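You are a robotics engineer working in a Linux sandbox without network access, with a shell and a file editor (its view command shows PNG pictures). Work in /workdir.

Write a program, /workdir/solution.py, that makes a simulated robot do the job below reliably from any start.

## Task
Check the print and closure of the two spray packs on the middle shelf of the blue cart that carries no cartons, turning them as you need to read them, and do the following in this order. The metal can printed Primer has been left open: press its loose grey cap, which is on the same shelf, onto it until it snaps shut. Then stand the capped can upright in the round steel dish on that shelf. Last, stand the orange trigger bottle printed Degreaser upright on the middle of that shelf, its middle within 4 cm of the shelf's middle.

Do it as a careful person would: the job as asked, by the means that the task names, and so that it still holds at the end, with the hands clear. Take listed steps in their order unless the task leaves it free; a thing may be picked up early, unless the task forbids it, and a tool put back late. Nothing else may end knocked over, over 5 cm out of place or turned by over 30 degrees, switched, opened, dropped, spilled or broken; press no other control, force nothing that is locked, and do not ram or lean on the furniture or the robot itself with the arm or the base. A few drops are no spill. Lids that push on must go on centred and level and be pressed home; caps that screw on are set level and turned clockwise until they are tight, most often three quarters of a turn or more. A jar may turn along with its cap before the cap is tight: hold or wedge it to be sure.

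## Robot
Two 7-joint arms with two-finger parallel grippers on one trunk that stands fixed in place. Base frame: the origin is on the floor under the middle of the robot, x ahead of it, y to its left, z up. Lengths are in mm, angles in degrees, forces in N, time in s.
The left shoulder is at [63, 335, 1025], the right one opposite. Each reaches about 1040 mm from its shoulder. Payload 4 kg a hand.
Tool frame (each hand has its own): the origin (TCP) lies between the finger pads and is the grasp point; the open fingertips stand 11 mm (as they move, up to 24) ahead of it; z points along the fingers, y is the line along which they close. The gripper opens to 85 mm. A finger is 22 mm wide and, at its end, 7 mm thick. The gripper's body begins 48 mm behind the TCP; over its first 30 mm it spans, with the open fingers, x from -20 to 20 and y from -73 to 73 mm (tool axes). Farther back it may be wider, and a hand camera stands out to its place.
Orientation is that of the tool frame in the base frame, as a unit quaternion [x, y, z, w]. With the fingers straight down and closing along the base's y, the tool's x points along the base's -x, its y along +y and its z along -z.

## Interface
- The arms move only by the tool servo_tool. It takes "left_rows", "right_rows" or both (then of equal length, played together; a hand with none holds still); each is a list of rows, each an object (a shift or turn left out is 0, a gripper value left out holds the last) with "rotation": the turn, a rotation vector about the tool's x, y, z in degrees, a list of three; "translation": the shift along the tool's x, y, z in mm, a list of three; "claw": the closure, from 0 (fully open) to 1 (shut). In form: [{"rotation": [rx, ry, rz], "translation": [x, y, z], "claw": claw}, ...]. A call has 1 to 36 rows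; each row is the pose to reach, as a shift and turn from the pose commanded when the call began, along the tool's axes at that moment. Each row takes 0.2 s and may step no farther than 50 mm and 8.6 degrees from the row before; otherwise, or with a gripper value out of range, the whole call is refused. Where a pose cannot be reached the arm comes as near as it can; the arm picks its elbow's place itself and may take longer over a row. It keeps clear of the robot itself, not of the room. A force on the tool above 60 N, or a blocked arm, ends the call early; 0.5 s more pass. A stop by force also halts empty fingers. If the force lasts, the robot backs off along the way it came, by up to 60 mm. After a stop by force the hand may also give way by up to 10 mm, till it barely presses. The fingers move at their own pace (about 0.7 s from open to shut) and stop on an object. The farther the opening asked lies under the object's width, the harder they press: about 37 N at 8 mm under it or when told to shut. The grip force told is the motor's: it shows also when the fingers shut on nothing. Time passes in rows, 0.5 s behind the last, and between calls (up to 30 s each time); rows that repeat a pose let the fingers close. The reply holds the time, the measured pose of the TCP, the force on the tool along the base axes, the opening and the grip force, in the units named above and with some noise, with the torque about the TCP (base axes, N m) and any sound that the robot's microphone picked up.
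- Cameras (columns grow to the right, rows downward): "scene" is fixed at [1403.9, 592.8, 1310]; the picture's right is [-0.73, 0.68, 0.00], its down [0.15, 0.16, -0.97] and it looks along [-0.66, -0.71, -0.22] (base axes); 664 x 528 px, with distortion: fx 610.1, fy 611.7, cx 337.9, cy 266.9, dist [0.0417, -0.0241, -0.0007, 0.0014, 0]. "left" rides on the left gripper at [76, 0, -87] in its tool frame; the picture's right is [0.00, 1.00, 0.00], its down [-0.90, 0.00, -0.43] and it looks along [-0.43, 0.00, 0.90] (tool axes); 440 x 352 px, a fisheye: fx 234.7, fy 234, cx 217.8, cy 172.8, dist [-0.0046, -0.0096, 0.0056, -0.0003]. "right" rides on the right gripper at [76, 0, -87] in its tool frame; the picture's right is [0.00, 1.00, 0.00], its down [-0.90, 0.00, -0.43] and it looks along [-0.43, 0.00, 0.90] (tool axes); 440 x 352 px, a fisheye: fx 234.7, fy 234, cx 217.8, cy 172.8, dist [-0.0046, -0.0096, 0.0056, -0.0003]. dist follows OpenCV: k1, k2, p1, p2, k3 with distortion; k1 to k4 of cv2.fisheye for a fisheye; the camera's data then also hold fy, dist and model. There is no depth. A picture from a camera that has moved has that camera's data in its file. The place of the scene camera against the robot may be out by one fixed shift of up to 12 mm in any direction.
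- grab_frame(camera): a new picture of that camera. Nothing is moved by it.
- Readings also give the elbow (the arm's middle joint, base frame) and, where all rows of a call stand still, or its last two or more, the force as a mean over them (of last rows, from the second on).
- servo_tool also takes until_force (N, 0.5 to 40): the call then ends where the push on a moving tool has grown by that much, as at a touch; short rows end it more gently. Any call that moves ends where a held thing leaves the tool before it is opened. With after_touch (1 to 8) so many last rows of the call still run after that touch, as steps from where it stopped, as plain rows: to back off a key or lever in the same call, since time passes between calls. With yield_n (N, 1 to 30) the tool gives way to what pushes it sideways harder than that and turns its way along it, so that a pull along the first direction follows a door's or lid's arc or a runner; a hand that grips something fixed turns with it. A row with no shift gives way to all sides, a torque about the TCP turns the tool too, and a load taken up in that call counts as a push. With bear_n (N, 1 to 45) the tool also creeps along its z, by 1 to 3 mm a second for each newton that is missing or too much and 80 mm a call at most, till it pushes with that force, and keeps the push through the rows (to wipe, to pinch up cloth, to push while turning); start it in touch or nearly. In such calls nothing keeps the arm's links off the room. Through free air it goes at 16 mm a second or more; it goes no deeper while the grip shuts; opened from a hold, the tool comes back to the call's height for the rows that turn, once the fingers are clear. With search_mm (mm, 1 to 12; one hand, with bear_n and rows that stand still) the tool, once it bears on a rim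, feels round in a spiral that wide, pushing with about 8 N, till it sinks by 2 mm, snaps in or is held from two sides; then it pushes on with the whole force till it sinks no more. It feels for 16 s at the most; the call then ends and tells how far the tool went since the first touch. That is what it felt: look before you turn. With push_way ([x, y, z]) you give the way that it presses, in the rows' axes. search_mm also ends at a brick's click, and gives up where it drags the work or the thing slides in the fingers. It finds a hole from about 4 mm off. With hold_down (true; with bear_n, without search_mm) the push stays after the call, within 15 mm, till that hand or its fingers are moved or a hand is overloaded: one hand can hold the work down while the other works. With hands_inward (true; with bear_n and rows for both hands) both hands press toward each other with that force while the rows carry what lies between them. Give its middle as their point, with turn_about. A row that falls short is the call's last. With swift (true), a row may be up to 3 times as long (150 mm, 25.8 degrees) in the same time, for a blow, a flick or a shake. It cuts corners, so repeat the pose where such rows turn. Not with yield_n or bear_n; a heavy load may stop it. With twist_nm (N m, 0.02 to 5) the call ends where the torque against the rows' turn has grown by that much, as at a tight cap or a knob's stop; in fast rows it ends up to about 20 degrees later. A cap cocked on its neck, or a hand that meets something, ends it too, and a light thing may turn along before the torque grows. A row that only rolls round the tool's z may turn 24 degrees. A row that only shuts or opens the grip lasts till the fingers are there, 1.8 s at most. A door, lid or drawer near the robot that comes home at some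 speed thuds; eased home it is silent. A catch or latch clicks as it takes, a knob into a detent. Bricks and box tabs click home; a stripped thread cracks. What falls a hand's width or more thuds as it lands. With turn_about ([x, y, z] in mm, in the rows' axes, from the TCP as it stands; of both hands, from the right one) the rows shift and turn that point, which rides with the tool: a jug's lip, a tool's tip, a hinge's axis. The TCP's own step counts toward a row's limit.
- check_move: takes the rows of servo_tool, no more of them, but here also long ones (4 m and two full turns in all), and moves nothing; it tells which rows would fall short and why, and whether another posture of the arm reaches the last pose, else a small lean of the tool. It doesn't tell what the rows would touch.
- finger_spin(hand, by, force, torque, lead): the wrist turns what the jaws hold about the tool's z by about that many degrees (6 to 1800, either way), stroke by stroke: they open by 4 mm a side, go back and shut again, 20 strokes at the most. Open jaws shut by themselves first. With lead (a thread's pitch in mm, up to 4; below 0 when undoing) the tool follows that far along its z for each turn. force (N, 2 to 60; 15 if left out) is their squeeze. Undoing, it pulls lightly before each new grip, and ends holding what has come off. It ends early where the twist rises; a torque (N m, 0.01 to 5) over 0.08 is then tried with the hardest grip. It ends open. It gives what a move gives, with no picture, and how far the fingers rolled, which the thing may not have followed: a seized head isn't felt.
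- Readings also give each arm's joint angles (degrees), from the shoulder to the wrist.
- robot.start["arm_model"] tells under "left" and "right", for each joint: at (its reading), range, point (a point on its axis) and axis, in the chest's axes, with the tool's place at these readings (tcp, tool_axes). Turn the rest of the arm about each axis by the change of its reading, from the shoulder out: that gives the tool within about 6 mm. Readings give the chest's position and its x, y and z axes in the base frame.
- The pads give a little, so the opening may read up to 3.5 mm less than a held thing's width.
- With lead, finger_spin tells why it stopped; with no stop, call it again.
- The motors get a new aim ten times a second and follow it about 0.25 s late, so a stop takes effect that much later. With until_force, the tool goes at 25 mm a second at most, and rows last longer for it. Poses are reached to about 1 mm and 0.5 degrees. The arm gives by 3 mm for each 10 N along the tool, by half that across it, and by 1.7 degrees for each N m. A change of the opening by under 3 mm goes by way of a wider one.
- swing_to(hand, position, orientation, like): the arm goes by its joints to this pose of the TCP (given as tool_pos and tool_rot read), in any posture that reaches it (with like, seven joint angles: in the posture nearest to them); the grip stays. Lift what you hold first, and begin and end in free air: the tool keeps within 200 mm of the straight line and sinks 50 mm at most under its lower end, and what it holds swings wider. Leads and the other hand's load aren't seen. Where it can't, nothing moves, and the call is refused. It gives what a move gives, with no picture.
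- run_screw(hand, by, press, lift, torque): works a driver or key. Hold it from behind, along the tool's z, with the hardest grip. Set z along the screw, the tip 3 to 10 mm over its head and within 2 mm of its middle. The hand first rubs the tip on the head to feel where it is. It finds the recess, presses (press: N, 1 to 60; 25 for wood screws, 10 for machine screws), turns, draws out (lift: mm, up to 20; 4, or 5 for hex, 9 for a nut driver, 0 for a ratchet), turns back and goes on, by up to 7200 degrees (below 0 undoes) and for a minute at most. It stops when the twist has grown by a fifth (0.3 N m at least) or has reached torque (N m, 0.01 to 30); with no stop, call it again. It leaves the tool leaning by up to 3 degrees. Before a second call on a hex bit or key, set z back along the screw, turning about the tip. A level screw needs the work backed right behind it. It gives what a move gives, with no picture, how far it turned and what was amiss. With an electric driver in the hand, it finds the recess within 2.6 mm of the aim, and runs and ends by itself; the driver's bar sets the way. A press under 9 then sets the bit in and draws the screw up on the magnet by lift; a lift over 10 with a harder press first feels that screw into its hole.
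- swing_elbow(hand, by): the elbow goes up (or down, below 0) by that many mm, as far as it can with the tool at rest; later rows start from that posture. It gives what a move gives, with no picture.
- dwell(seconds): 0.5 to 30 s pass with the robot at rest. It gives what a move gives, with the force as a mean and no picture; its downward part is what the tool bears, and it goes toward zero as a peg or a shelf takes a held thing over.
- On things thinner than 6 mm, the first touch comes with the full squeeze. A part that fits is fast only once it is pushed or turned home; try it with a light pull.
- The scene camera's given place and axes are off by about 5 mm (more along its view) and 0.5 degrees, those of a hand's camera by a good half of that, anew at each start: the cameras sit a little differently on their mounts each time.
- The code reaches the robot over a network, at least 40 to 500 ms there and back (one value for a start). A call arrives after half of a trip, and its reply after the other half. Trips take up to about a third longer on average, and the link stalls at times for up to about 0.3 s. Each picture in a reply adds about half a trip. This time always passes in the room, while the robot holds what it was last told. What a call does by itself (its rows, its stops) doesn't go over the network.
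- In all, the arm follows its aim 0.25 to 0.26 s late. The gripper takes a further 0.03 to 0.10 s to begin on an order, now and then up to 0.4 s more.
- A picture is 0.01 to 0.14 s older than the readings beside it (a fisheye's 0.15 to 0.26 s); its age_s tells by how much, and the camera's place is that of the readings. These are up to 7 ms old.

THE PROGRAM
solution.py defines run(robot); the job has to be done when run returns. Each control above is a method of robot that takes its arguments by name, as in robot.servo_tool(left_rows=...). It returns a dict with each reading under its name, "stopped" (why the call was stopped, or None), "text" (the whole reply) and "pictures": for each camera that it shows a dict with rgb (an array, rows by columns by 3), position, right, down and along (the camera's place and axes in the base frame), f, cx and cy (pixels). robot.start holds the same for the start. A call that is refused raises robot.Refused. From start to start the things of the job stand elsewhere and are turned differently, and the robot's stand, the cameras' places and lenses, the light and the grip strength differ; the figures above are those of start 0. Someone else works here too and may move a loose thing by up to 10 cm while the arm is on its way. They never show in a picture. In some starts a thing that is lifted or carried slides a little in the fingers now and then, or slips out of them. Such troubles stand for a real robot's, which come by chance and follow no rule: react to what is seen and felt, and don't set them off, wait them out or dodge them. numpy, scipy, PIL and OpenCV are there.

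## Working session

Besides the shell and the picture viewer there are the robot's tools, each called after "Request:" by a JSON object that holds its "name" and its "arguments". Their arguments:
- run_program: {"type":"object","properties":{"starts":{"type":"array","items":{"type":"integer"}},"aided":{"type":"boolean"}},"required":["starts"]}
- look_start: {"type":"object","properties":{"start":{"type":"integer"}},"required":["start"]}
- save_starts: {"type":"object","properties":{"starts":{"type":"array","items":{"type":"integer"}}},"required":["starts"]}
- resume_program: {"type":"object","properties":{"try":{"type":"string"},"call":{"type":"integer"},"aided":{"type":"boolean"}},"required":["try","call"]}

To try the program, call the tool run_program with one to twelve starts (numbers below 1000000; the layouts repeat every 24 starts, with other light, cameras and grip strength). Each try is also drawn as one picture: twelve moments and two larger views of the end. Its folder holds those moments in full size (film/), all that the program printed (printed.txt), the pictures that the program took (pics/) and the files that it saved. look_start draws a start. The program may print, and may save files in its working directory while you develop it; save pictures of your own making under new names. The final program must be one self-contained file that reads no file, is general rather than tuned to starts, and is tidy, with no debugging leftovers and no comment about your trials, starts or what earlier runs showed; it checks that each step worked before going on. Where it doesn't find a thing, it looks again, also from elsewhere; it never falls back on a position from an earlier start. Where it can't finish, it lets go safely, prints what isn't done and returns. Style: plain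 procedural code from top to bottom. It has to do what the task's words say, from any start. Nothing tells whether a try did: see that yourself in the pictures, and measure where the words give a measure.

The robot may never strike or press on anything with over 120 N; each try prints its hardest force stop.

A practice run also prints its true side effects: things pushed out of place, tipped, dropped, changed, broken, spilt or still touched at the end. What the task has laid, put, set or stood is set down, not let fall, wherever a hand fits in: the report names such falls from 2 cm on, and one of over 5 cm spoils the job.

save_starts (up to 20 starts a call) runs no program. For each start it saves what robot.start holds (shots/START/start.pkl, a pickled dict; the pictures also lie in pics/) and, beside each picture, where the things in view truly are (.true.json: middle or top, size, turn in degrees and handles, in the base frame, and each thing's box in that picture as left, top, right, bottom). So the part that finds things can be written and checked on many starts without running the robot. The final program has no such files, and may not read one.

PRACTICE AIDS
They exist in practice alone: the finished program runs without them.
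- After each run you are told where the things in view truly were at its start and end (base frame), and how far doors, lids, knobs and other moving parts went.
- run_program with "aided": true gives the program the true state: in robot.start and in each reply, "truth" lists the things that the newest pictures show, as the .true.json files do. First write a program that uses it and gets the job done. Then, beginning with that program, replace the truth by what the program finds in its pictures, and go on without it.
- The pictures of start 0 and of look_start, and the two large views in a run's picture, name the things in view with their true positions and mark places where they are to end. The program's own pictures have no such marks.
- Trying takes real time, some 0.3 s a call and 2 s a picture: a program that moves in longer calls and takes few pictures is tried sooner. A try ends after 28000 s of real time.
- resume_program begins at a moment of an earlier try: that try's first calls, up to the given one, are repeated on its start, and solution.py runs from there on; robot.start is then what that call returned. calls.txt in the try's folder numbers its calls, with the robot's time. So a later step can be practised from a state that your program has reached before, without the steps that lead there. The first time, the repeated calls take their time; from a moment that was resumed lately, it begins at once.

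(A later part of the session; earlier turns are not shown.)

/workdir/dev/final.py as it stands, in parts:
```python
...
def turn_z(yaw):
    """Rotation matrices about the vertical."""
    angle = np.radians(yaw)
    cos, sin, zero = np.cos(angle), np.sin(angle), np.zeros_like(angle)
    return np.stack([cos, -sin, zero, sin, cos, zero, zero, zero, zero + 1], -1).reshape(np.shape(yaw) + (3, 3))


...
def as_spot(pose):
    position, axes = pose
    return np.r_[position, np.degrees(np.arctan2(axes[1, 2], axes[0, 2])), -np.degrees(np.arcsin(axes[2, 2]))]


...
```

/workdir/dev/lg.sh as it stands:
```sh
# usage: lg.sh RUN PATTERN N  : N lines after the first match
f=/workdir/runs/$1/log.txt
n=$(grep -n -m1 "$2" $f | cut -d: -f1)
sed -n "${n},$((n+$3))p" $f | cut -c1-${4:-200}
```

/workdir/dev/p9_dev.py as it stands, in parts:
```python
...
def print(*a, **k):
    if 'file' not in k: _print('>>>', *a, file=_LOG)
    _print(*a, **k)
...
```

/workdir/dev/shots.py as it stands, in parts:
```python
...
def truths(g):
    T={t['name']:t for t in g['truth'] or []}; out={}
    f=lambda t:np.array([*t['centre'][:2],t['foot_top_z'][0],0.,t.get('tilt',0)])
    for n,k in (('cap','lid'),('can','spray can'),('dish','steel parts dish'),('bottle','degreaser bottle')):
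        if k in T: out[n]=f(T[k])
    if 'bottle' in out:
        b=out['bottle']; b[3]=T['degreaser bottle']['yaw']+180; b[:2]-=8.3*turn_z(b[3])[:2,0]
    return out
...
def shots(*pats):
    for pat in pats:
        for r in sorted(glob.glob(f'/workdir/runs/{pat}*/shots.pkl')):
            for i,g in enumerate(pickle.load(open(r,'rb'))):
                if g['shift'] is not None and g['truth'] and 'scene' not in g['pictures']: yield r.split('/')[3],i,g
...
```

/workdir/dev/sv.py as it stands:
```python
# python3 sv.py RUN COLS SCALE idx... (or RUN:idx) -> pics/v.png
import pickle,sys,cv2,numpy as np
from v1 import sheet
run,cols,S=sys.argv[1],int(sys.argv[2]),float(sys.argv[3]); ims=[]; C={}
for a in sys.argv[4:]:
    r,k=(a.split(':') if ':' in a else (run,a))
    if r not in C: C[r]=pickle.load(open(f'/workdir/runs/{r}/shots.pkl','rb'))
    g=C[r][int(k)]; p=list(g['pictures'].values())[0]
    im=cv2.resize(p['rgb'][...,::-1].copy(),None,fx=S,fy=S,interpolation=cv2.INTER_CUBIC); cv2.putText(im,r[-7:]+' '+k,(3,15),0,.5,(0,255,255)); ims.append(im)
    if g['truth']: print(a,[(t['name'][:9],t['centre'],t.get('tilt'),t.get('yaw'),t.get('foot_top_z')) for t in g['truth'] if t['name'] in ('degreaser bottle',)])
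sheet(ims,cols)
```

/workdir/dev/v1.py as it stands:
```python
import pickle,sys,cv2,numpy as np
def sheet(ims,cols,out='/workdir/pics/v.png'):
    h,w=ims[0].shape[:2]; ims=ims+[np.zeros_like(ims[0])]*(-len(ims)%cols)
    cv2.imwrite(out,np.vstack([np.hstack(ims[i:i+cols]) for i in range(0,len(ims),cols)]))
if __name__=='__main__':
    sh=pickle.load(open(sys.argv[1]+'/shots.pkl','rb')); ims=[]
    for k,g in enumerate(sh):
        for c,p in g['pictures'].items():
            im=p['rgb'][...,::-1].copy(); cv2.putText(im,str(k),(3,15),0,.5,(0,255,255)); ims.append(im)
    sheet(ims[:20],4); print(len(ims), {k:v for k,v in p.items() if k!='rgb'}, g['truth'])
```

Request:
{"name": "run_program", "arguments": {"starts": [31,42,29,38,25,30,37,40,43,44,45,46], "aided": true}}

```text
start 31: the program ran to its end; ended at 188 s after 110 calls; force stops 0; side effects: none; picture: runs/017_start31/film.png
truly, at the start (base frame, mm): spray can middle [666.0, -17.0, 974.0], turned -90.0 degrees; dish top [694.0, -153.0, 899.0], turned -90.0 degrees; degreaser bottle middle [849.0, 109.0, 997.0], turned -90.0 degrees; left blue cart middle shelf top [814.0, -42.0, 885.0], turned -100.0 degrees; lid middle [679.0, 100.0, 911.0], turned -90.0 degrees; steel parts dish middle [694.0, -153.0, 906.0], turned -90.0 degrees
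truly, at the end (base frame, mm): spray can middle [692.0, -152.0, 988.0], turned -96.0 degrees; dish top [694.0, -153.0, 899.0], turned -90.0 degrees; degreaser bottle middle [817.0, -32.0, 997.0], turned -108.0 degrees; left blue cart middle shelf top [814.0, -42.0, 885.0], turned -100.0 degrees; lid middle [692.0, -152.0, 1072.0], turned -96.0 degrees; steel parts dish middle [694.0, -153.0, 906.0], turned -90.0 degrees; degreaser bottle trigger middle [827.0, -2.0, 1065.0], turned to -0.0 degrees (shut 0.0, open 20.0); left blue cart middle [814.0, -42.0, 702.0], turned -100.0 degrees
truly, parts that move: degreaser bottle trigger turns from 0 (shut) to 20 (open) degrees: -0 at the start, -0 to -0 on the way, -0 at the end
Next: press the cap onto the can
Next: stand the can in the dish
Next: stand the bottle on the middle of the shelf
Done: the can is capped and stands in the dish, the bottle stands on the middle of the shelf.

start 42: the program ran to its end; ended at 290 s after 135 calls; force stops 0; side effects: none; picture: runs/017_start42/film.png
truly, at the start (base frame, mm): spray can middle [636.0, 83.0, 974.0], turned -90.0 degrees; dish top [664.0, -53.0, 899.0], turned -90.0 degrees; degreaser bottle middle [819.0, 209.0, 997.0], turned -90.0 degrees; left blue cart middle shelf top [784.0, 58.0, 885.0], turned -100.0 degrees; lid middle [649.0, 200.0, 911.0], turned -90.0 degrees; steel parts dish middle [664.0, -53.0, 906.0], turned -90.0 degrees
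truly, at the end (base frame, mm): spray can middle [664.0, -54.0, 988.0], turned -100.0 degrees; dish top [664.0, -54.0, 899.0], turned -90.0 degrees; degreaser bottle middle [784.0, 63.0, 997.0], turned -91.0 degrees; left blue cart middle shelf top [784.0, 58.0, 885.0], turned -100.0 degrees; lid middle [664.0, -54.0, 1072.0], turned -99.0 degrees; steel parts dish middle [664.0, -54.0, 906.0], turned -90.0 degrees; degreaser bottle trigger middle [785.0, 93.0, 1065.0], turned to -0.0 degrees (shut 0.0, open 20.0); left blue cart middle [784.0, 58.0, 702.0], turned -100.0 degrees
truly, parts that move: degreaser bottle trigger turns from 0 (shut) to 20 (open) degrees: -0 at the start, -0 to -0 on the way, -0 at the end
Next: press the cap onto the can
Next: stand the can in the dish
Trouble: the can has slid too far through the fingers
Next: stand the can in the dish
Next: stand the bottle on the middle of the shelf
Done: the can is capped and stands in the dish, the bottle stands on the middle of the shelf.

start 29: the program ran to its end; ended at 180 s after 115 calls; force stops 0; side effects: none; picture: runs/017_start29/film.png
truly, at the start (base frame, mm): spray can middle [822.0, -17.0, 974.0], turned -90.0 degrees; dish top [850.0, -154.0, 899.0], turned -90.0 degrees; degreaser bottle middle [1005.0, 108.0, 997.0], turned -90.0 degrees; left blue cart middle shelf top [970.0, -42.0, 885.0], turned -100.0 degrees
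truly, at the end (base frame, mm): spray can middle [846.0, -152.0, 988.0], turned -108.0 degrees; dish top [850.0, -154.0, 899.0], turned -90.0 degrees; degreaser bottle middle [966.0, -35.0, 997.0], turned -102.0 degrees; left blue cart middle shelf top [970.0, -42.0, 885.0], turned -100.0 degrees; lid middle [846.0, -152.0, 1072.0], turned -103.0 degrees; steel parts dish middle [850.0, -154.0, 906.0], turned -90.0 degrees; degreaser bottle trigger middle [972.0, -5.0, 1065.0], turned to -0.0 degrees (shut 0.0, open 20.0); left blue cart middle [970.0, -42.0, 702.0], turned -100.0 degrees
truly, parts that move: degreaser bottle trigger turns from 0 (shut) to 20 (open) degrees: -0 at the start, -0 to -0 on the way, -0 at the end
Next: press the cap onto the can
Next: stand the can in the dish
Next: stand the bottle on the middle of the shelf
Done: the can is capped and stands in the dish, the bottle stands on the middle of the shelf.

start 38: the program ran to its end; ended at 212 s after 109 calls; force stops 0; side effects: none; picture: runs/017_start38/film.png
truly, at the start (base frame, mm): spray can middle [811.0, -67.0, 974.0], turned -90.0 degrees; dish top [839.0, -204.0, 899.0], turned -90.0 degrees; degreaser bottle middle [994.0, 58.0, 997.0], turned -90.0 degrees
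truly, at the end (base frame, mm): spray can middle [837.0, -202.0, 988.0], turned -114.0 degrees; dish top [839.0, -204.0, 899.0], turned -90.0 degrees; degreaser bottle middle [957.0, -83.0, 997.0], turned -104.0 degrees; left blue cart middle shelf top [959.0, -92.0, 885.0], turned -100.0 degrees; lid middle [837.0, -202.0, 1072.0], turned -108.0 degrees; steel parts dish middle [839.0, -204.0, 906.0], turned -90.0 degrees; degreaser bottle trigger middle [965.0, -53.0, 1065.0], turned to -0.0 degrees (shut 0.0, open 20.0); left blue cart middle [959.0, -92.0, 702.0], turned -100.0 degrees
truly, parts that move: degreaser bottle trigger turns from 0 (shut) to 20 (open) degrees: -0 at the start, -0 to -0 on the way, -0 at the end
Next: press the cap onto the can
Next: stand the can in the dish
Next: stand the bottle on the middle of the shelf
Done: the can is capped and stands in the dish, the bottle stands on the middle of the shelf.

start 25: the program ran to its end; ended at 256 s after 151 calls; force stops 0; side effects: none; picture: runs/017_start25/film.png
truly, at the start (base frame, mm): spray can middle [737.0, 1.0, 974.0], turned -90.0 degrees; dish top [765.0, -136.0, 899.0], turned -90.0 degrees; degreaser bottle middle [920.0, 126.0, 997.0], turned -90.0 degrees; left blue cart middle shelf top [885.0, -24.0, 885.0], turned -100.0 degrees
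truly, at the end (base frame, mm): spray can middle [764.0, -136.0, 988.0], turned -91.0 degrees; dish top [765.0, -136.0, 899.0], turned -90.0 degrees; degreaser bottle middle [882.0, -19.0, 997.0], turned -90.0 degrees; left blue cart middle shelf top [885.0, -24.0, 885.0], turned -100.0 degrees; lid middle [764.0, -136.0, 1072.0], turned -90.0 degrees; steel parts dish middle [765.0, -136.0, 906.0], turned -90.0 degrees; degreaser bottle trigger middle [882.0, 12.0, 1065.0], turned to -0.0 degrees (shut 0.0, open 20.0); left blue cart middle [885.0, -24.0, 702.0], turned -100.0 degrees
truly, parts that move: degreaser bottle trigger turns from 0 (shut) to 20 (open) degrees: -0 at the start, -0 to -0 on the way, -0 at the end
Next: press the cap onto the can
Trouble: the cap did not snap
Next: press the cap onto the can
Trouble: the cap did not snap
Next: press the cap onto the can
Trouble: the cap did not snap
Next: press the cap onto the can
Next: stand the can in the dish
Next: stand the bottle on the middle of the shelf
Done: the can is capped and stands in the dish, the bottle stands on the middle of the shelf.

start 30: the program ran to its end; ended at 193 s after 105 calls; force stops 0; side effects: none; picture: runs/017_start30/film.png
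truly, at the start (base frame, mm): spray can middle [787.0, 49.0, 974.0], turned -90.0 degrees; dish top [815.0, -88.0, 899.0], turned -90.0 degrees; degreaser bottle middle [970.0, 174.0, 997.0], turned -90.0 degrees; left blue cart middle shelf top [935.0, 24.0, 885.0], turned -100.0 degrees
truly, at the end (base frame, mm): spray can middle [814.0, -84.0, 988.0], turned -90.0 degrees; dish top [815.0, -88.0, 899.0], turned -90.0 degrees; degreaser bottle middle [928.0, 25.0, 997.0], turned -96.0 degrees; left blue cart middle shelf top [935.0, 24.0, 885.0], turned -100.0 degrees; lid middle [814.0, -84.0, 1072.0], turned -88.0 degrees; steel parts dish middle [815.0, -88.0, 906.0], turned -90.0 degrees; degreaser bottle trigger middle [931.0, 55.0, 1065.0], turned to -0.0 degrees (shut 0.0, open 20.0); left blue cart middle [935.0, 24.0, 702.0], turned -100.0 degrees
truly, parts that move: degreaser bottle trigger turns from 0 (shut) to 20 (open) degrees: -0 at the start, -0 to -0 on the way, -0 at the end
Next: press the cap onto the can
Next: stand the can in the dish
Next: stand the bottle on the middle of the shelf
Done: the can is capped and stands in the dish, the bottle stands on the middle of the shelf.

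start 37: the program ran to its end; ended at 185 s after 108 calls; force stops 0; side effects: none; picture: runs/017_start37/film.png
truly, at the start (base frame, mm): spray can middle [687.0, -133.0, 974.0], turned -90.0 degrees; dish top [715.0, -270.0, 899.0], turned -90.0 degrees; degreaser bottle middle [870.0, -8.0, 997.0], turned -90.0 degrees; left blue cart middle shelf top [835.0, -158.0, 885.0], turned -100.0 degrees; lid middle [700.0, -16.0, 911.0], turned -90.0 degrees
truly, at the end (base frame, mm): spray can middle [715.0, -268.0, 988.0], turned -96.0 degrees; dish top [715.0, -270.0, 899.0], turned -90.0 degrees; degreaser bottle middle [832.0, -146.0, 997.0], turned -90.0 degrees; left blue cart middle shelf top [835.0, -158.0, 885.0], turned -100.0 degrees; lid middle [715.0, -268.0, 1072.0], turned -95.0 degrees; steel parts dish middle [715.0, -270.0, 906.0], turned -90.0 degrees; degreaser bottle trigger middle [832.0, -116.0, 1065.0], turned to -0.0 degrees (shut 0.0, open 20.0); left blue cart middle [835.0, -158.0, 702.0], turned -100.0 degrees
truly, parts that move: degreaser bottle trigger turns from 0 (shut) to 20 (open) degrees: -0 at the start, -0 to -0 on the way, -0 at the end
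Next: press the cap onto the can
Next: stand the can in the dish
Next: stand the bottle on the middle of the shelf
Done: the can is capped and stands in the dish, the bottle stands on the middle of the shelf.

start 40: the program ran to its end; ended at 181 s after 108 calls; force stops 0; side effects: none; picture: runs/017_start40/film.png
truly, at the start (base frame, mm): spray can middle [777.0, 33.0, 974.0], turned -90.0 degrees; dish top [805.0, -104.0, 899.0], turned -90.0 degrees; degreaser bottle middle [960.0, 158.0, 997.0], turned -90.0 degrees; left blue cart middle shelf top [925.0, 8.0, 885.0], turned -100.0 degrees
truly, at the end (base frame, mm): spray can middle [804.0, -100.0, 988.0], turned -89.0 degrees; dish top [805.0, -104.0, 899.0], turned -90.0 degrees; degreaser bottle middle [925.0, 13.0, 997.0], turned -102.0 degrees; left blue cart middle shelf top [925.0, 8.0, 885.0], turned -100.0 degrees; lid middle [804.0, -100.0, 1072.0], turned -87.0 degrees; steel parts dish middle [805.0, -104.0, 906.0], turned -90.0 degrees; degreaser bottle trigger middle [931.0, 43.0, 1065.0], turned to -0.0 degrees (shut 0.0, open 20.0); left blue cart middle [925.0, 8.0, 702.0], turned -100.0 degrees
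truly, parts that move: degreaser bottle trigger turns from 0 (shut) to 20 (open) degrees: -0 at the start, -0 to -0 on the way, -0 at the end
Next: press the cap onto the can
Next: stand the can in the dish
Next: stand the bottle on the middle of the shelf
Done: the can is capped and stands in the dish, the bottle stands on the middle of the shelf.

start 43: the program ran to its end; ended at 185 s after 114 calls; force stops 0; side effects: none; picture: runs/017_start43/film.png
truly, at the start (base frame, mm): spray can middle [787.0, -99.0, 974.0], turned -90.0 degrees; dish top [815.0, -236.0, 899.0], turned -90.0 degrees; degreaser bottle middle [970.0, 26.0, 997.0], turned -90.0 degrees
truly, at the end (base frame, mm): spray can middle [815.0, -235.0, 988.0], turned -96.0 degrees; dish top [815.0, -236.0, 899.0], turned -90.0 degrees; degreaser bottle middle [935.0, -115.0, 997.0], turned -90.0 degrees; left blue cart middle shelf top [935.0, -124.0, 885.0], turned -100.0 degrees; degreaser bottle trigger middle [935.0, -85.0, 1065.0], turned to -0.0 degrees (shut 0.0, open 20.0); lid middle [815.0, -235.0, 1072.0], turned -95.0 degrees; steel parts dish middle [815.0, -236.0, 906.0], turned -90.0 degrees
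truly, parts that move: degreaser bottle trigger turns from 0 (shut) to 20 (open) degrees: -0 at the start, -0 to -0 on the way, -0 at the end
Next: press the cap onto the can
Next: stand the can in the dish
Next: stand the bottle on the middle of the shelf
Done: the can is capped and stands in the dish, the bottle stands on the middle of the shelf.

start 44: the program ran to its end; ended at 184 s after 107 calls; force stops 0; side effects: none; picture: runs/017_start44/film.png
truly, at the start (base frame, mm): spray can middle [710.0, -17.0, 974.0], turned -90.0 degrees; dish top [738.0, -153.0, 899.0], turned -90.0 degrees; degreaser bottle middle [893.0, 109.0, 997.0], turned -90.0 degrees; left blue cart middle shelf top [858.0, -42.0, 885.0], turned -100.0 degrees
truly, at the end (base frame, mm): spray can middle [735.0, -149.0, 988.0], turned -89.0 degrees; dish top [738.0, -154.0, 899.0], turned -90.0 degrees; degreaser bottle middle [852.0, -39.0, 997.0], turned -91.0 degrees; left blue cart middle shelf top [858.0, -42.0, 885.0], turned -100.0 degrees; lid middle [735.0, -149.0, 1072.0], turned -88.0 degrees; steel parts dish middle [738.0, -154.0, 906.0], turned -90.0 degrees; degreaser bottle trigger middle [853.0, -8.0, 1065.0], turned to -0.0 degrees (shut 0.0, open 20.0); left blue cart middle [858.0, -42.0, 702.0], turned -100.0 degrees
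truly, parts that move: degreaser bottle trigger turns from 0 (shut) to 20 (open) degrees: -0 at the start, -0 to -0 on the way, -0 at the end
Next: press the cap onto the can
Next: stand the can in the dish
Next: stand the bottle on the middle of the shelf
Done: the can is capped and stands in the dish, the bottle stands on the middle of the shelf.

start 45: the program ran to its end; ended at 200 s after 106 calls; force stops 0; side effects: none; picture: runs/017_start45/film.png
truly, at the start (base frame, mm): spray can middle [787.0, 126.0, 974.0], turned -90.0 degrees; dish top [815.0, -11.0, 899.0], turned -90.0 degrees; degreaser bottle middle [970.0, 251.0, 997.0], turned -90.0 degrees; left blue cart middle shelf top [935.0, 101.0, 885.0], turned -100.0 degrees
truly, at the end (base frame, mm): spray can middle [817.0, -8.0, 988.0], turned -95.0 degrees; dish top [815.0, -11.0, 899.0], turned -90.0 degrees; degreaser bottle middle [934.0, 111.0, 997.0], turned -90.0 degrees; left blue cart middle shelf top [935.0, 101.0, 885.0], turned -100.0 degrees; lid middle [817.0, -8.0, 1072.0], turned -93.0 degrees; steel parts dish middle [815.0, -11.0, 906.0], turned -90.0 degrees; degreaser bottle trigger middle [934.0, 141.0, 1065.0], turned to -0.0 degrees (shut 0.0, open 20.0); left blue cart middle [935.0, 101.0, 702.0], turned -100.0 degrees
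truly, parts that move: degreaser bottle trigger turns from 0 (shut) to 20 (open) degrees: -0 at the start, -0 to -0 on the way, -0 at the end
Next: press the cap onto the can
Next: stand the can in the dish
Next: stand the bottle on the middle of the shelf
Done: the can is capped and stands in the dish, the bottle stands on the middle of the shelf.

start 46: the program ran to its end; ended at 283 s after 162 calls; force stops 0; side effects: spray is still touched; spray trigger is still touched; picture: runs/017_start46/film.png
truly, at the start (base frame, mm): spray can middle [787.0, -96.0, 974.0], turned -90.0 degrees; dish top [815.0, -233.0, 899.0], turned -90.0 degrees; degreaser bottle middle [970.0, 29.0, 997.0], turned -90.0 degrees; left blue cart middle shelf top [935.0, -121.0, 885.0], turned -100.0 degrees
truly, at the end (base frame, mm): spray can middle [814.0, -231.0, 988.0], turned -97.0 degrees; dish top [815.0, -233.0, 899.0], turned -90.0 degrees; degreaser bottle middle [585.0, -138.0, 968.0], turned -84.0 degrees; left blue cart middle shelf top [935.0, -121.0, 885.0], turned -100.0 degrees; degreaser bottle trigger middle [590.0, -120.0, 1040.0], turned to -0.0 degrees (shut 0.0, open 20.0); lid middle [814.0, -231.0, 1072.0], turned -95.0 degrees; steel parts dish middle [815.0, -233.0, 906.0], turned -90.0 degrees
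truly, parts that move: degreaser bottle trigger turns from 0 (shut) to 20 (open) degrees: -0 at the start, -0 to -0 on the way, -0 at the end
Next: press the cap onto the can
Next: stand the can in the dish
Trouble: the can has slipped out
Next: stand the can in the dish
Trouble: not found standing on the shelf: cap
Next: stand the bottle on the middle of the shelf
Trouble: the bottle has slipped out
Trouble: not found standing on the shelf: bottle
Trouble: not found standing on the shelf: bottle
Trouble: not found standing on the shelf: bottle, cap
Trouble: not found standing on the shelf: bottle
Trouble: not found standing on the shelf: bottle
Trouble: not found standing on the shelf: bottle
Trouble: not found standing on the shelf: bottle, dish
Not done: stand the bottle on the middle of the shelf
```

```bash
cd /workdir; sh dev/lg.sh 017_start46 "stand the can" 36 170 | tail -26; echo ....; sh dev/lg.sh 017_start46 "stand the bottle" 62 170
```

```text
53 t95 r close_in/settle [-183.3   -2.5  976.2    0.4    5. ] F [ 0.   0.8 -0.4] o 85.2 0.0 q [ 29  54 -12  98 -49 -73  28]  
   pic 19 call 54
      fit can [-148.5   -1.7  885.     0. ] 0.50 err [-0.5  0.   0.   0. ]
55 t98 r pick_up/close_in [-143.3   -1.4  973.1    0.3    5.1] F [-0.9 -0.8  0.6] o 85.2 0.1 q [ 27  56 -11  92 -47 -68  30]  
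   pic 20 call 56
      fit can [-147.4   -2.1  885.     0. ] 0.50 err [ 0.6 -0.4  0.   0. ]
57 t100 r close_in/set_opening [-143.5   -1.4  973.3    0.3    5. ] F [-0.2 -0.8  1. ] o 64.8 34.3 q [ 27  56 -11  92 -47 -68  30]  
      hold [ -3.9  -0.  -88.3   9.7] err [0.6 0.2 0.  0. ]
58 t102 r pick_up/lift [-143.5   -1.2 1038.2    0.3    5.1] F [-0.4 -1.1 -3.7] o 64.8 33.8 q [ 26  49 -12  92 -51 -64  36]  
      TRUE cap [-147.9   -1.7 1097. ] yaw 0.0 tilt 0.0
   pic 21 call 59
      inhand 0.48
      inhand 0.48
      hold [ -4.5  -0.  -87.4   9.7] err [0.  0.5 0.8 0. ]
   pic 22 call 60
      fit bottle [ 12.9 147.3 885.   90.9] 0.53 err [3.  1.7 0.  0.9]
      stance right can 54 [ -95.2 -133.2  899.     0. ] yaw -6 0.1s
61 t105 r put_down/carry [-136.6  -19.1 1041.5   -0.2    5. ] F [ 0.3 -0.4  0.7] o 66.5 0.5 q [ 24  48 -12  93 -50 -63  36] stopped in row 4 (right hand): the force on th
      TRUE cap [-138.6  -20.4 1032. ] yaw 0.0 tilt 0.0
>>> Trouble: the can has slipped out
62 t106 r let_go/set_opening [-136.9  -18.9 1038.8   -0.3    4.9] F [0.  1.2 0.2] o 85.2 0.1 q [ 24  49 -12  93 -50 -63  35]  
63 t108 r recover/let_go [-192.3  -18.7 1044.    -0.3    4.9] F [ 0.5 -0.3  0.4] o 85.2 0.0 q [ 28  45 -13 101 -52 -69  33]  
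64 t110 r recover/let_go [-221.5  -18.4 1046.5   -0.3    4.9] F [-0.3  0.1  0.2] o 85.2 0.0 q [ 30  43 -13 105 -54 -72  32]  
65 t112 r survey/travel [-330.7   -2.1 1045.7    0.4   25.1] F [ 0.5  1.  -0.3] o 85.2 0.0 q [ 32  29 -23 107 -83 -61  52]  
   pic 23 call 66
      cart [ 933.8 -121.9    0.    -9.6] 0.58
....
>>> Next: stand the bottle on the middle of the shelf
      stance left bottle 1326 [ 10.3 145.4 885.   88.5] yaw 0 0.1s
      stance right bottle 1593 [ 10.3 145.4 885.   88.5] yaw 24 0.1s
      stance left bottle 350 [ -0.9  -1.7 885.   88.5] yaw -18 1.2s
      stance right bottle 44 [ -0.9  -1.7 885.   88.5] yaw 6 0.1s
98 t163 r close_in/travel [ -67.3  107.7 1050.3   24.5    4.1] F [-0.1 -0.1 -0.5] o 85.3 0.0 q [ 15  56 -21  75 -20 -40  32]  
   pic 38 call 99
      fit bottle [ 12.3 147.  885.   92.4] 0.52 err [2.5 1.4 0.  2.4]
100 t165 r close_in/set_opening [ -67.6  107.9 1050.4   24.5    4.1] F [-0.4 -0.4 -0.7] o 40.7 0.0 q [ 14  56 -21  75 -20 -40  32]  
101 t167 r pick_up/close_in [ -26.5  128.5 1048.    24.5    4.1] F [ 0.2 -0.3  0. ] o 40.7 0.1 q [ 16  61 -19  62 -22 -33  35]  
   pic 39 call 102
      fit bottle [ 12.3 147.  885.   92.4] 0.44 err [2.5 1.4 0.  2.4]
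103 t170 r pick_up/close_in [  10.7  146.5 1045.5   24.7    4.1] F [ 0.7 -0.5 -0.1] o 40.7 0.1 q [ 18  67 -18  48 -26 -26  40]  
104 t171 r close_in/settle [  12.9  145.5 1044.3   24.3    3.7] F [-0.9  1.2  0. ] o 40.7 0.0 q [ 18  68 -18  47 -26 -26  40]  
   pic 40 call 105
      fit bottle [ 10.7 147.4 885.   91.5] 0.29 err [0.8 1.7 0.  1.5]
106 t173 r close_in/set_opening [  12.6  145.5 1044.8   24.3    3.7] F [-0.4  0.4  0.5] o 32.5 33.5 q [ 18  68 -18  48 -26 -26  40]  
      hold [  -1.     0.  -159.8   77.2] err [ 1.8 -0.5  0.   1.5]
107 t174 r pick_up/lift [  13.4  144.5 1044.8   24.3    4.4] F [ 0.   0.  -3.8] o 32.5 33.7 q [ 18  67 -17  47 -28 -25  41]  
   pic 41 call 108
      inhand 0.33
      inhand 0.33
      hold [  -5.1   -0.  -157.1   76.3] err [-1.5 -1.2  2.7  0.6]
   pic 42 call 109
      stance right bottle 44 [ -0.9  -1.7 885.   90.6] yaw 6 0.1s
110 t177 r put_down/carry [  11.2  108.2 1045.    19.8    4.6] F [-0.1  0.9 -4.7] o 32.5 33.9 q [ 18  64 -15  54 -31 -30  41]  
   pic 43 call 111
      inhand 0.31
      inhand 0.31
      hold [  -3.8    0.  -157.7   76.3] err [-1.2 -1.   2.3  0.1]
112 t180 r put_down/carry [   9.6   71.7 1048.6   15.2    4.3] F [-0.1 -1.2 -4.9] o 32.5 33.8 q [ 17  62 -14  59 -35 -35  41]  
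   pic 44 call 113
      inhand 0.32
      inhand 0.32
      hold [  -2.     0.  -158.    78.1] err [ 0.4 -1.   2.6  2.3]
114 t183 r put_down/carry [   7.8   46.5 1060.4   12.     3.8] F [-0.2  0.  -0.6] o 34.6 0.1 q [ 16  60 -14  62 -38 -38  42] stopped in row 5 (right hand): the force on t
>>> Trouble: the bottle has slipped out
115 t185 r let_go/set_opening [   8.    46.7 1060.4   12.     4. ] F [ 0.5 -0.3 -0.9] o 38.7 0.2 q [ 16  60 -14  61 -38 -37  43]  
   pic 45 call 116
117 t187 r recover/let_go [   7.6   48.3 1042.1   11.5    4.1] F [0.6 0.1 0. ] o 40.6 0.1 q [ 17  62 -13  61 -37 -39  42]  
118 t190 r recover/let_go [ -46.4   37.3 1046.6   11.5    4. ] F [ 0.2 -0.1 -1.3] o 40.6 0.0 q [ 18  55 -14  76 -35 -47  37]  
      TRUE bottle [-49.   24.6 877. ] yaw 83.0 tilt 15.0
119 t191 r let_go/set_opening [ -46.5   37.1 1046.1   11.6    4.1] F [ 0.2 -0.6 -1.3] o 85.1 0.1 q [ 18  55 -14  76 -35 -47  37]  
      TRUE bottle [-59.8  39.  873. ] yaw 82.0 tilt 23.0
120 t192 r recover/let_go [ -75.9   31.  1047.3   11.4    3.8] F [ 0.2 -1.2 -2.4] o 85.1 0.1 q [ 18  53 -14  83 -34 -51  34]  
      TRUE bottle [-85.   33.7 873. ] yaw 77.0 tilt 26.0
121 t195 r survey/travel [-331.9   -2.1 1042.6    0.1   24.7] F [-0.5 -0.1  0.1] o 85.1 0.0 q [ 32  30 -24 108 -82 -62  52]  
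      TRUE bottle [-299.5   25.5  888. ] yaw 72.0 tilt 34.0
   pic 46 call 122
      cart [ 932.5 -121.3    0.    -9.3] 0.46
      fit can [ -95.4 -131.4  899.    -6.1] 0.45 err [ 4.7 -2.1  0.   0. ]
      fit bottle [ 22.1  52.5 885.  143.7] 0.08 err [321.6  27.   -3.   71.7]
      fit bottle [233.  -81.6 885.  181.8] 0.31 err [ 532.5 -107.    -3.   109.8]
      ^search 1.5s
      fit dish [ -98.4 -130.5  885.     0. ] 0.34 err [0.3 0.7 0.  0. ]
123 t199 r survey/travel [-331.9  118.4 1041.5  -15.    24.6] F [ 0.  -0.6 -1.6] o 85.1 0.1 q [ 48  50 -22  68 -96 -84  66]  
      TRUE bottle [-304.   120.8  888. ] yaw 49.0 tilt 32.0
   pic 47 call 124
      cart [ 934.3 -121.9    0.    -9.6] 0.48
      fit bottle [  7.6  43.5 885.  173.7] 0.22 err [311.6 -77.3  -3.  124.7]
      fit bottle [269.1 -16.4 885.  158.7] 0.34 err [ 573.1 -137.2   -3.   109.7]
      ^search 1.7s
125 t204 r survey/travel [-331.  -122.1 1042.2   14.8   24.9] F [ 0.1 -0.2 -4.5] o 85.1 0.1 q [  5  16 -25 132 -42 -40  31]  
```

```bash
cd /workdir; grep -n -B12 -A6 "press_home" runs/017_start25/log.txt | grep -v "fit bottle\|fit dish\|stance" | cut -c1-215 | head -90
```

```text
91-      hold [  2.4   0.  -41.4   9.7] err [ 2.8 -0.3 -0.7  0. ]
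92-   pic 15 call 39
93-      fit can [-150.4   -2.7  885.     0. ] 0.58 err [-0.3 -1.6  0.   0. ]
95-40 t73 l <module>/cap_the_can [-230.5   -8.2 1107.3    0.2   -8. ] F [-0.1  0.8 -0.9] o 64.4 19.7 q [ 15  48 -40 115 -26 -91  37]  
96-41 t78 l <module>/cap_the_can [-153.2   -4.5 1085.6    0.     3.2] F [ 0.3  0.4 -0.1] o 64.4 19.3 q [ 12  47 -40 101 -32 -67  44]  
97-42 t79 l cap_the_can/settle [-153.    -1.6 1085.1    0.     2.8] F [ 0.3  0.  -1.1] o 64.4 19.6 q [ 12  47 -40 102 -31 -68  44]  
98-43 t81 l <module>/cap_the_can [-151.9   -1.4 1074.6   -0.1    2.7] F [ 0.7 -0.3  0.9] o 64.4 18.9 q [ 12  48 -39 102 -30 -69  43] stopped in row 9 (left hand): the force on the tool changed by as much as was aske
99-   pic 16 call 44
100-      inhand 0.30
101-      inhand 0.30
102-      hold [  2.4  -0.  -45.    9.7] err [ 6.7 -0.3 -0.4  0. ]
103:45 t84 l cap_the_can/press_home [-152.2   -1.4 1074.     0.2    1.5] F [ 2.5  0.3 19.5] o 64.4 19.3 q [ 12  49 -39 102 -29 -70  42]  
104:46 t87 l cap_the_can/press_home [-151.8   -1.2 1062.9    0.3    0.7] F [ 2.8  1.4 24.5] o 64.4 19.6 q [ 13  51 -38 102 -27 -72  40]  
105:47 t89 l cap_the_can/press_home [-152.9   -2.  1063.6   -0.1    2.8] F [1.8 0.2 0.9] o 64.4 19.5 q [ 13  49 -38 102 -29 -70  41]  
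106-48 t91 l let_go/set_opening [-153.2   -1.8 1063.8   -0.1    2.7] F [-0.8 -0.3 -0.2] o 85.0 0.0 q [ 13  49 -38 102 -29 -70  41]  
107:49 t93 l press_home/let_go [-208.8   -2.2 1066.4   -0.1    2.7] F [ 0.1  0.7 -1. ] o 85.0 0.1 q [ 14  46 -39 112 -32 -76  38]  
108:50 t94 l press_home/let_go [-238.2   -2.6 1067.5   -0.1    2.7] F [0.4 0.4 0.6] o 85.0 0.1 q [ 15  44 -40 117 -34 -80  37]  
109->>> Trouble: the cap did not snap
110-51 t96 l survey/travel [-331.1   -5.5 1045.6    0.1   24.9] F [ 0.2 -0.6  0.6] o 85.0 0.0 q [ 11  28 -50 121 -65 -60  50]  
111-   pic 17 call 52
112-      cart [882.5 -27.4   0.   -9.8] 0.58
113-      fit can [-154.1   -2.8  885.     0. ] 0.55 err [-4.  -1.7  0.   0. ]
--
119-53 t99 l close_in/travel [-240.5   -3.6 1071.6    0.4    3.3] F [-0.1  0.   0.5] o 85.0 0.0 q [ 15  43 -41 116 -35 -80  38]  
120-   pic 18 call 54
121-      fit can [-153.7   -2.7  885.     0. ] 0.56 err [-3.7 -1.6  0.   0. ]
123-55 t102 l press_loose_cap/close_in [-198.4   -3.4 1070.7    0.4    3.3] F [0.  0.4 0.6] o 85.0 0.0 q [ 14  45 -39 110 -33 -74  39]  
124-   pic 19 call 56
125-      fit can [-153.4   -2.6  885.     0. ] 0.49 err [-3.3 -1.5  0.   0. ]
126-57 t105 l press_loose_cap/close_in [-155.9   -2.6 1068.     0.3    3.3] F [ 0.2 -0.1  0.3] o 85.0 0.0 q [ 13  48 -38 102 -31 -69  42]  
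127-   pic 20 call 58
128-      fit can [-151.8   -4.8  885.     0. ] 0.31 err [-1.7 -3.7  0.   0. ]
129-59 t107 l close_in/set_opening [-156.1   -2.5 1068.4    0.3    3.3] F [0.  0.5 0.3] o 64.7 19.1 q [ 13  48 -38 102 -31 -69  42]  
130:60 t109 l press_loose_cap/press_home [-155.5   -1.9 1066.7    0.6    1.7] F [-1.2  3.1 19.4] o 64.2 18.8 q [ 14  49 -37 102 -29 -71  40]  
131:61 t112 l press_loose_cap/press_home [-153.5   -2.  1052.4    0.6    1.4] F [ 1.6  0.5 23.1] o 64.2 18.1 q [ 14  51 -36 102 -28 -73  39]  
132:62 t114 l press_loose_cap/press_home [-154.8   -2.4 1053.8    0.3    3.1] F [ 0.9 -0.8  2.5] o 64.2 18.8 q [ 14  50 -37 103 -30 -70  40]  
133-63 t116 l let_go/set_opening [-155.3   -2.7 1053.4    0.3    3.1] F [ 0.3 -0.2  0.9] o 85.1 0.1 q [ 14  50 -37 103 -30 -70  40]  
134:64 t118 l press_home/let_go [-209.3   -2.7 1056.7    0.3    3.1] F [-0.8  0.5  0. ] o 85.1 0.1 q [ 15  46 -37 112 -32 -77  37]  
135:65 t119 l press_home/let_go [-239.3   -3.1 1059.     0.3    3.1] F [ 1.1 -0.5 -0.4] o 85.1 0.1 q [ 16  45 -39 117 -34 -81  36]  
136->>> Trouble: the cap did not snap
137-66 t121 l survey/travel [-332.2   -5.  1045.8    0.3   24.9] F [ 0.1 -0.3  0. ] o 85.1 0.0 q [ 12  28 -50 121 -65 -60  50]  
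138-   pic 21 call 67
139-      cart [882.5 -27.4   0.   -9.8] 0.56
140-      fit can [-154.2   -3.6  885.     0. ] 0.52 err [-4.3 -1.5  0.   0. ]
--
146-68 t124 l close_in/travel [-241.8   -4.5 1073.2    0.3    2.9] F [-0.2  0.3 -0.5] o 85.1 0.1 q [ 16  43 -39 117 -35 -80  36]  
147-   pic 22 call 69
148-      fit can [-153.8   -4.1  885.     0. ] 0.55 err [-3.9 -2.1  0.   0. ]
150-70 t127 l press_loose_cap/close_in [-197.8   -3.9 1071.3    0.3    3. ] F [ 0.3 -0.4  0.1] o 85.1 0.1 q [ 14  45 -38 110 -33 -74  39]  
151-   pic 23 call 71
152-      fit can [-153.9   -4.5  885.     0. ] 0.48 err [-4.  -2.4  0.   0. ]
153-72 t130 l press_loose_cap/close_in [-156.2   -3.7 1067.4    0.2    3. ] F [ 0.1  0.2 -0.1] o 85.1 0.1 q [ 14  48 -37 102 -31 -69  41]  
154-   pic 24 call 73
155-      fit can [-151.    -5.2  885.     0. ] 0.34 err [-1.1 -3.1  0.   0. ]
156-74 t131 l close_in/set_opening [-156.4   -3.5 1067.3    0.2    3. ] F [ 0.   1.2 -1.4] o 64.9 18.6 q [ 14  48 -37 102 -31 -69  41]  
157:75 t134 l press_loose_cap/press_home [-155.4   -2.7 1065.6    0.8    1.4] F [-1.4  1.7 19.1] o 64.1 18.5 q [ 14  49 -36 102 -29 -72  40]  
158:76 t137 l press_loose_cap/press_home [-154.1   -2.8 1051.3    0.7    0.8] F [ 1.8  1.  24.2] o 64.1 18.8 q [ 15  51 -35 102 -28 -74  38]  
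159:77 t139 l press_loose_cap/press_home [-155.7   -3.4 1052.3    0.3    3. ] F [0.7 0.2 3. ] o 64.1 18.5 q [ 15  50 -36 103 -30 -71  39]  
160-      TRUE cap [-156.8   -3.3 1033. ] yaw 0.0 tilt 2.0
161-78 t140 l let_go/set_opening [-155.9   -3.9 1051.5    0.5    3. ] F [-0.2 -0.1  0.4] o 85.2 0.0 q [ 15  50 -36 103 -30 -71  39]  
162-      TRUE cap [-149.7   -3.  1033. ] yaw 0.0 tilt 0.0
163:79 t143 l press_home/let_go [-211.3   -4.3 1055.5    0.3    3. ] F [ 0.3  0.6 -0.2] o 85.2 0.1 q [ 16  46 -36 112 -33 -77  36]  
164:80 t144 l press_home/let_go [-240.4   -4.6 1056.3    0.3    3. ] F [ 0.2 -0.3 -0.2] o 85.2 0.0 q [ 17  45 -38 117 -34 -81  35]  
165->>> Trouble: the cap did not snap
166-81 t146 l survey/travel [-331.7   -5.6 1044.7    0.1   25.2] F [-0.3  0.4  0.5] o 85.2 0.0 q [ 13  28 -48 121 -65 -58  50]  
167-   pic 25 call 82
168-      cart [881.8 -27.4   0.   -9.9] 0.54
169-      fit can [-151.8   -4.3  885.     0. ] 0.58 err [-2.1 -1.2  0.   0. ]
--
175-83 t149 l close_in/travel [-239.2   -4.7 1072.9    0.     2.9] F [ 0.6  0.  -0.2] o 85.2 0.2 q [ 16  42 -38 116 -35 -79  36]  
176-   pic 26 call 84
177-      fit can [-149.7   -3.6  885.     0. ] 0.59 err [ 0.  -0.6  0.   0. ]
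179-85 t152 l press_loose_cap/close_in [-193.5   -2.9 1070.3    0.1    2.9] F [0.2 0.6 0.6] o 85.2 0.0 q [ 15  45 -37 109 -32 -73  38]  
180-   pic 27 call 86
181-      fit can [-148.5   -4.7  885.     0. ] 0.53 err [ 1.2 -1.7  0.   0. ]
182-87 t155 l press_loose_cap/close_in [-150.5   -4.  1068.5    0.     2.9] F [ 0.2  0.6 -0.6] o 85.2 0.1 q [ 14  48 -36 102 -30 -68  41]  
183-   pic 28 call 88
184-      fit can [-146.2   -4.9  885.     0. ] 0.29 err [ 3.5 -1.9  0.   0. ]
185-89 t156 l close_in/set_opening [-150.5   -3.6 1068.2   -0.1    2.9] F [-0.9  0.2  0.1] o 64.2 18.7 q [ 14  48 -36 102 -30 -68  41]  
186:90 t159 l press_loose_cap/press_home [-150.3   -3.  1066.2    0.3    1.2] F [-1.4  2.7 19.5] o 64.2 18.8 q [ 14  49 -35 102 -29 -70  39]  {'heard': 'snap'}
187:91 t162 l press_loose_cap/press_home [-150.    -3.7 1066.6    0.1    2.4] F [ 1.4 -0.6  2.3] o 64.2 18.6 q [ 14  48 -35 102 -30 -69  40]  
188-92 t163 l let_go/set_opening [-150.3   -4.4 1066.6    0.1    2.9] F [-1.  -0.5 -0.2] o 85.1 0.0 q [ 14  48 -35 101 -31 -68  40]  
189:93 t166 l press_home/let_go [-205.2   -3.6 1070.    -0.1    2.9] F [-0.2  0.  -0.3] o 85.1 0.0 q [ 16  44 -36 111 -33 -74  37]  
190:94 t167 l press_home/let_go [-234.7   -3.5 1071.5   -0.1    2.9] F [0.3 0.3 0. ] o 85.1 0.0 q [ 16  42 -38 116 -35 -78  36]  
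191-95 t169 l survey/travel [-333.3   -4.5 1044.3   -0.1   25.2] F [ 0.4 -0.3  0.3] o 85.1 0.0 q [ 14  27 -46 121 -65 -58  49]  
192-   pic 29 call 96
193-      cart [882.4 -28.    0.   -9.6] 0.56
194-      fit can [-152.    -4.3  885.     0. ] 0.58 err [-2.3 -1.3  0.   0. ]
```

```bash
cd /workdir/dev; python3 sv.py 017_start46 3 1.4 40 44 45 46 47 48; python3 - <<'E'
from shots import *
for r,i,g in shots('017_start46'):
    if 40<=i<=46:
        T=truths(g); s=as_spot(g['pose']); t=T['bottle']; print(i,g['by'],g['opening'],'spot',s,'bottle in hand',(t[:3]-s[:3])@turn_z(s[3]),t[3]-s[3],'tilt',t[4], 'believed',(g['things']['bottle'][:3]-s[:3])@turn_z(s[3]))
E
sh lg.sh 017_start25 "press the cap" 70 130 | grep -v "stance\|fit bottle\|fit dish\|inhand" | tail -32
```

```text
40 [('degreaser', [970.0, 29.0, 997.0], 0, -90.0, [885.0, 1110.0])]
44 [('degreaser', [956.0, -43.0, 1001.0], 1, -99.0, [888.0, 1114.0])]
45 [('degreaser', [928.0, -80.0, 1000.0], 16, -93.0, [876.0, 1123.0])]
46 [('degreaser', [647.0, -36.0, 1001.0], 34, -108.0, [888.0, 1114.0])]
47 [('degreaser', [662.0, 57.0, 1000.0], 32, -131.0, [888.0, 1111.0])]
48 [('degreaser', [574.0, -142.0, 974.0], 11, -89.0, [854.0, 1095.0])]
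40 close_in 40.7 spot [ 973.    20.  1044.3   14.3    3.7] bottle in hand [  -2.7    1.4 -159.3] 75.70062514910315 tilt 0.0 believed [   0.1    1.7 -159.3]
41 check_hold 32.5 spot [ 973.3   19.  1044.8   14.3    4.4] bottle in hand [  -3.3    0.5 -159.8] 75.69341441168353 tilt 1.0 believed [  -1.     0.  -159.8]
42 look 32.5 spot [ 973.3   19.  1044.8   14.3    4.4] bottle in hand [  -3.3    0.5 -159.8] 75.69341441168353 tilt 1.0 believed [  -5.1    0.  -157.1]
43 check_hold 32.5 spot [ 964.8  -16.4 1045.     9.8    4.6] bottle in hand [  -2.3    0.5 -160. ] 76.17702726020367 tilt 1.0 believed [  -5.1    0.  -157.1]
44 check_hold 32.5 spot [ 956.9  -52.1 1048.6    5.2    4.3] bottle in hand [  -2.1    1.1 -160.6] 75.80469621301646 tilt 1.0 believed [  -3.8    0.  -157.7]
45 let_go 38.7 spot [ 951.   -76.4 1060.4    2.     4. ] bottle in hand [ -23.8  -11.  -184.4] 84.96189054543578 tilt 16.0 believed [  -2.    0. -158.]
46 survey 85.1 spot [ 607.8  -65.4 1042.6   -9.9   24.7] bottle in hand [  32.4   27.5 -154.6] 81.94494087897097 tilt 34.0 believed [ 331.4   49.8 -157.6]
      hold [  1.5  -0.  -42.2   9.6] err [ 0.1  0.1 -0.7  0. ]
20 t46 l put_down/carry [-186.1  115.4  943.6    0.4   23.6] F [ 0.3 -0.3 -0.3] o 64.8 18.4 q [ -2  47 -37 112 -31 -51  41]  
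   pic 8 call 21
      hold [  1.5  -0.  -41.    9.6] err [-0.6 -0.4 -0.4  0. ]
22 t49 l cap_the_can/put_down [-186.3  114.2  926.     0.4   23.7] F [ 0.3  0.4 -0.5] o 64.8 18.9 q [ -2  50 -37 112 -29 -53  40] 
   pic 9 call 23
      hold [  1.5  -0.  -41.6   9.6] err [-0.  -0.5 -0.6  0. ]
24 t51 l let_go/set_opening [-186.2  114.1  926.1    0.4   23.7] F [-0.3  0.7  0.2] o 84.8 0.0 q [ -2  50 -37 112 -29 -53  40]  
25 t53 l put_down/let_go [-236.2  114.9  948.7    0.1   23.7] F [-0.8  0.2 -0.5] o 84.8 0.1 q [ -3  44 -39 121 -31 -56  37]  
26 t54 l put_down/let_go [-262.6  115.2  959.8    0.1   23.7] F [-0.1 -0.8  1.1] o 84.8 0.0 q [ -4  41 -41 125 -32 -58  36]  
27 t57 l close_in/travel [-270.8  115.3  925.4   -0.3    3.3] F [-0.3  0.2 -0.6] o 84.8 0.0 q [   4   64  -30  131   -9 -101   25]
   pic 10 call 28
      fit can [-142.9   -7.5  885.     0. ] 0.62 err [ 7.2 -6.4  0.   0. ]
      fit cap [-184.9  112.5  885.     0. ] 0.67 err [-0.2 -2.1  0.   0. ]
29 t60 l pick_up/close_in [-228.1  115.   923.5   -0.1    3.1] F [-0.5  0.   0.1] o 84.8 0.0 q [  2  63 -30 123  -8 -93  26]  
30 t61 l close_in/settle [-228.9  112.4  922.6    0.3    3.2] F [ 0.4 -0.3  0.1] o 84.8 0.0 q [  3  63 -30 123  -9 -94  26]  
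   pic 11 call 31
      fit cap [-184.4  111.7  885.     0. ] 0.60 err [ 0.3 -2.9  0.   0. ]
32 t64 l pick_up/close_in [-187.5  111.3  921.5    0.3    3.1] F [0.6 0.2 0. ] o 84.8 0.1 q [  2  64 -31 115  -8 -86  28]  
   pic 12 call 33
      fit cap [-184.7  112.6  885.     0. ] 0.63 err [-0.  -2.1  0.   0. ]
34 t65 l close_in/set_opening [-187.2  111.2  921.3    0.3    3.2] F [-0.5 -0.3  0.7] o 65.0 19.7 q [  2  64 -31 115  -8 -86  28] 
      TRUE cap [-184.   110.7  885. ] yaw 0.0 tilt 0.0
      hold [  2.4   0.  -36.3   9.7] err [-0.7  0.5  0.   0. ]
35 t66 l pick_up/lift [-186.4  111.5  941.4    0.2    3.1] F [-0.7 -0.2  1. ] o 65.0 19.2 q [  2  61 -32 116  -9 -84  28]  
   pic 13 call 36
      hold [  2.4   0.  -36.3   9.7] err [-0.9  0.6  0.1  0. ]
37 t70 l cap_the_can/travel [-230.7   -8.6  985.7    0.3    3.1] F [-0.1 -0.2 -0.4] o 64.4 19.3 q [ 16  57 -39 115 -27 -90  34]  
   pic 14 call 38
      hold [  2.4   0.  -41.4   9.7] err [ 2.8 -0.3 -0.7  0. ]
   pic 15 call 39
      fit can [-150.4   -2.7  885.     0. ] 0.58 err [-0.3 -1.6  0.   0. ]
```

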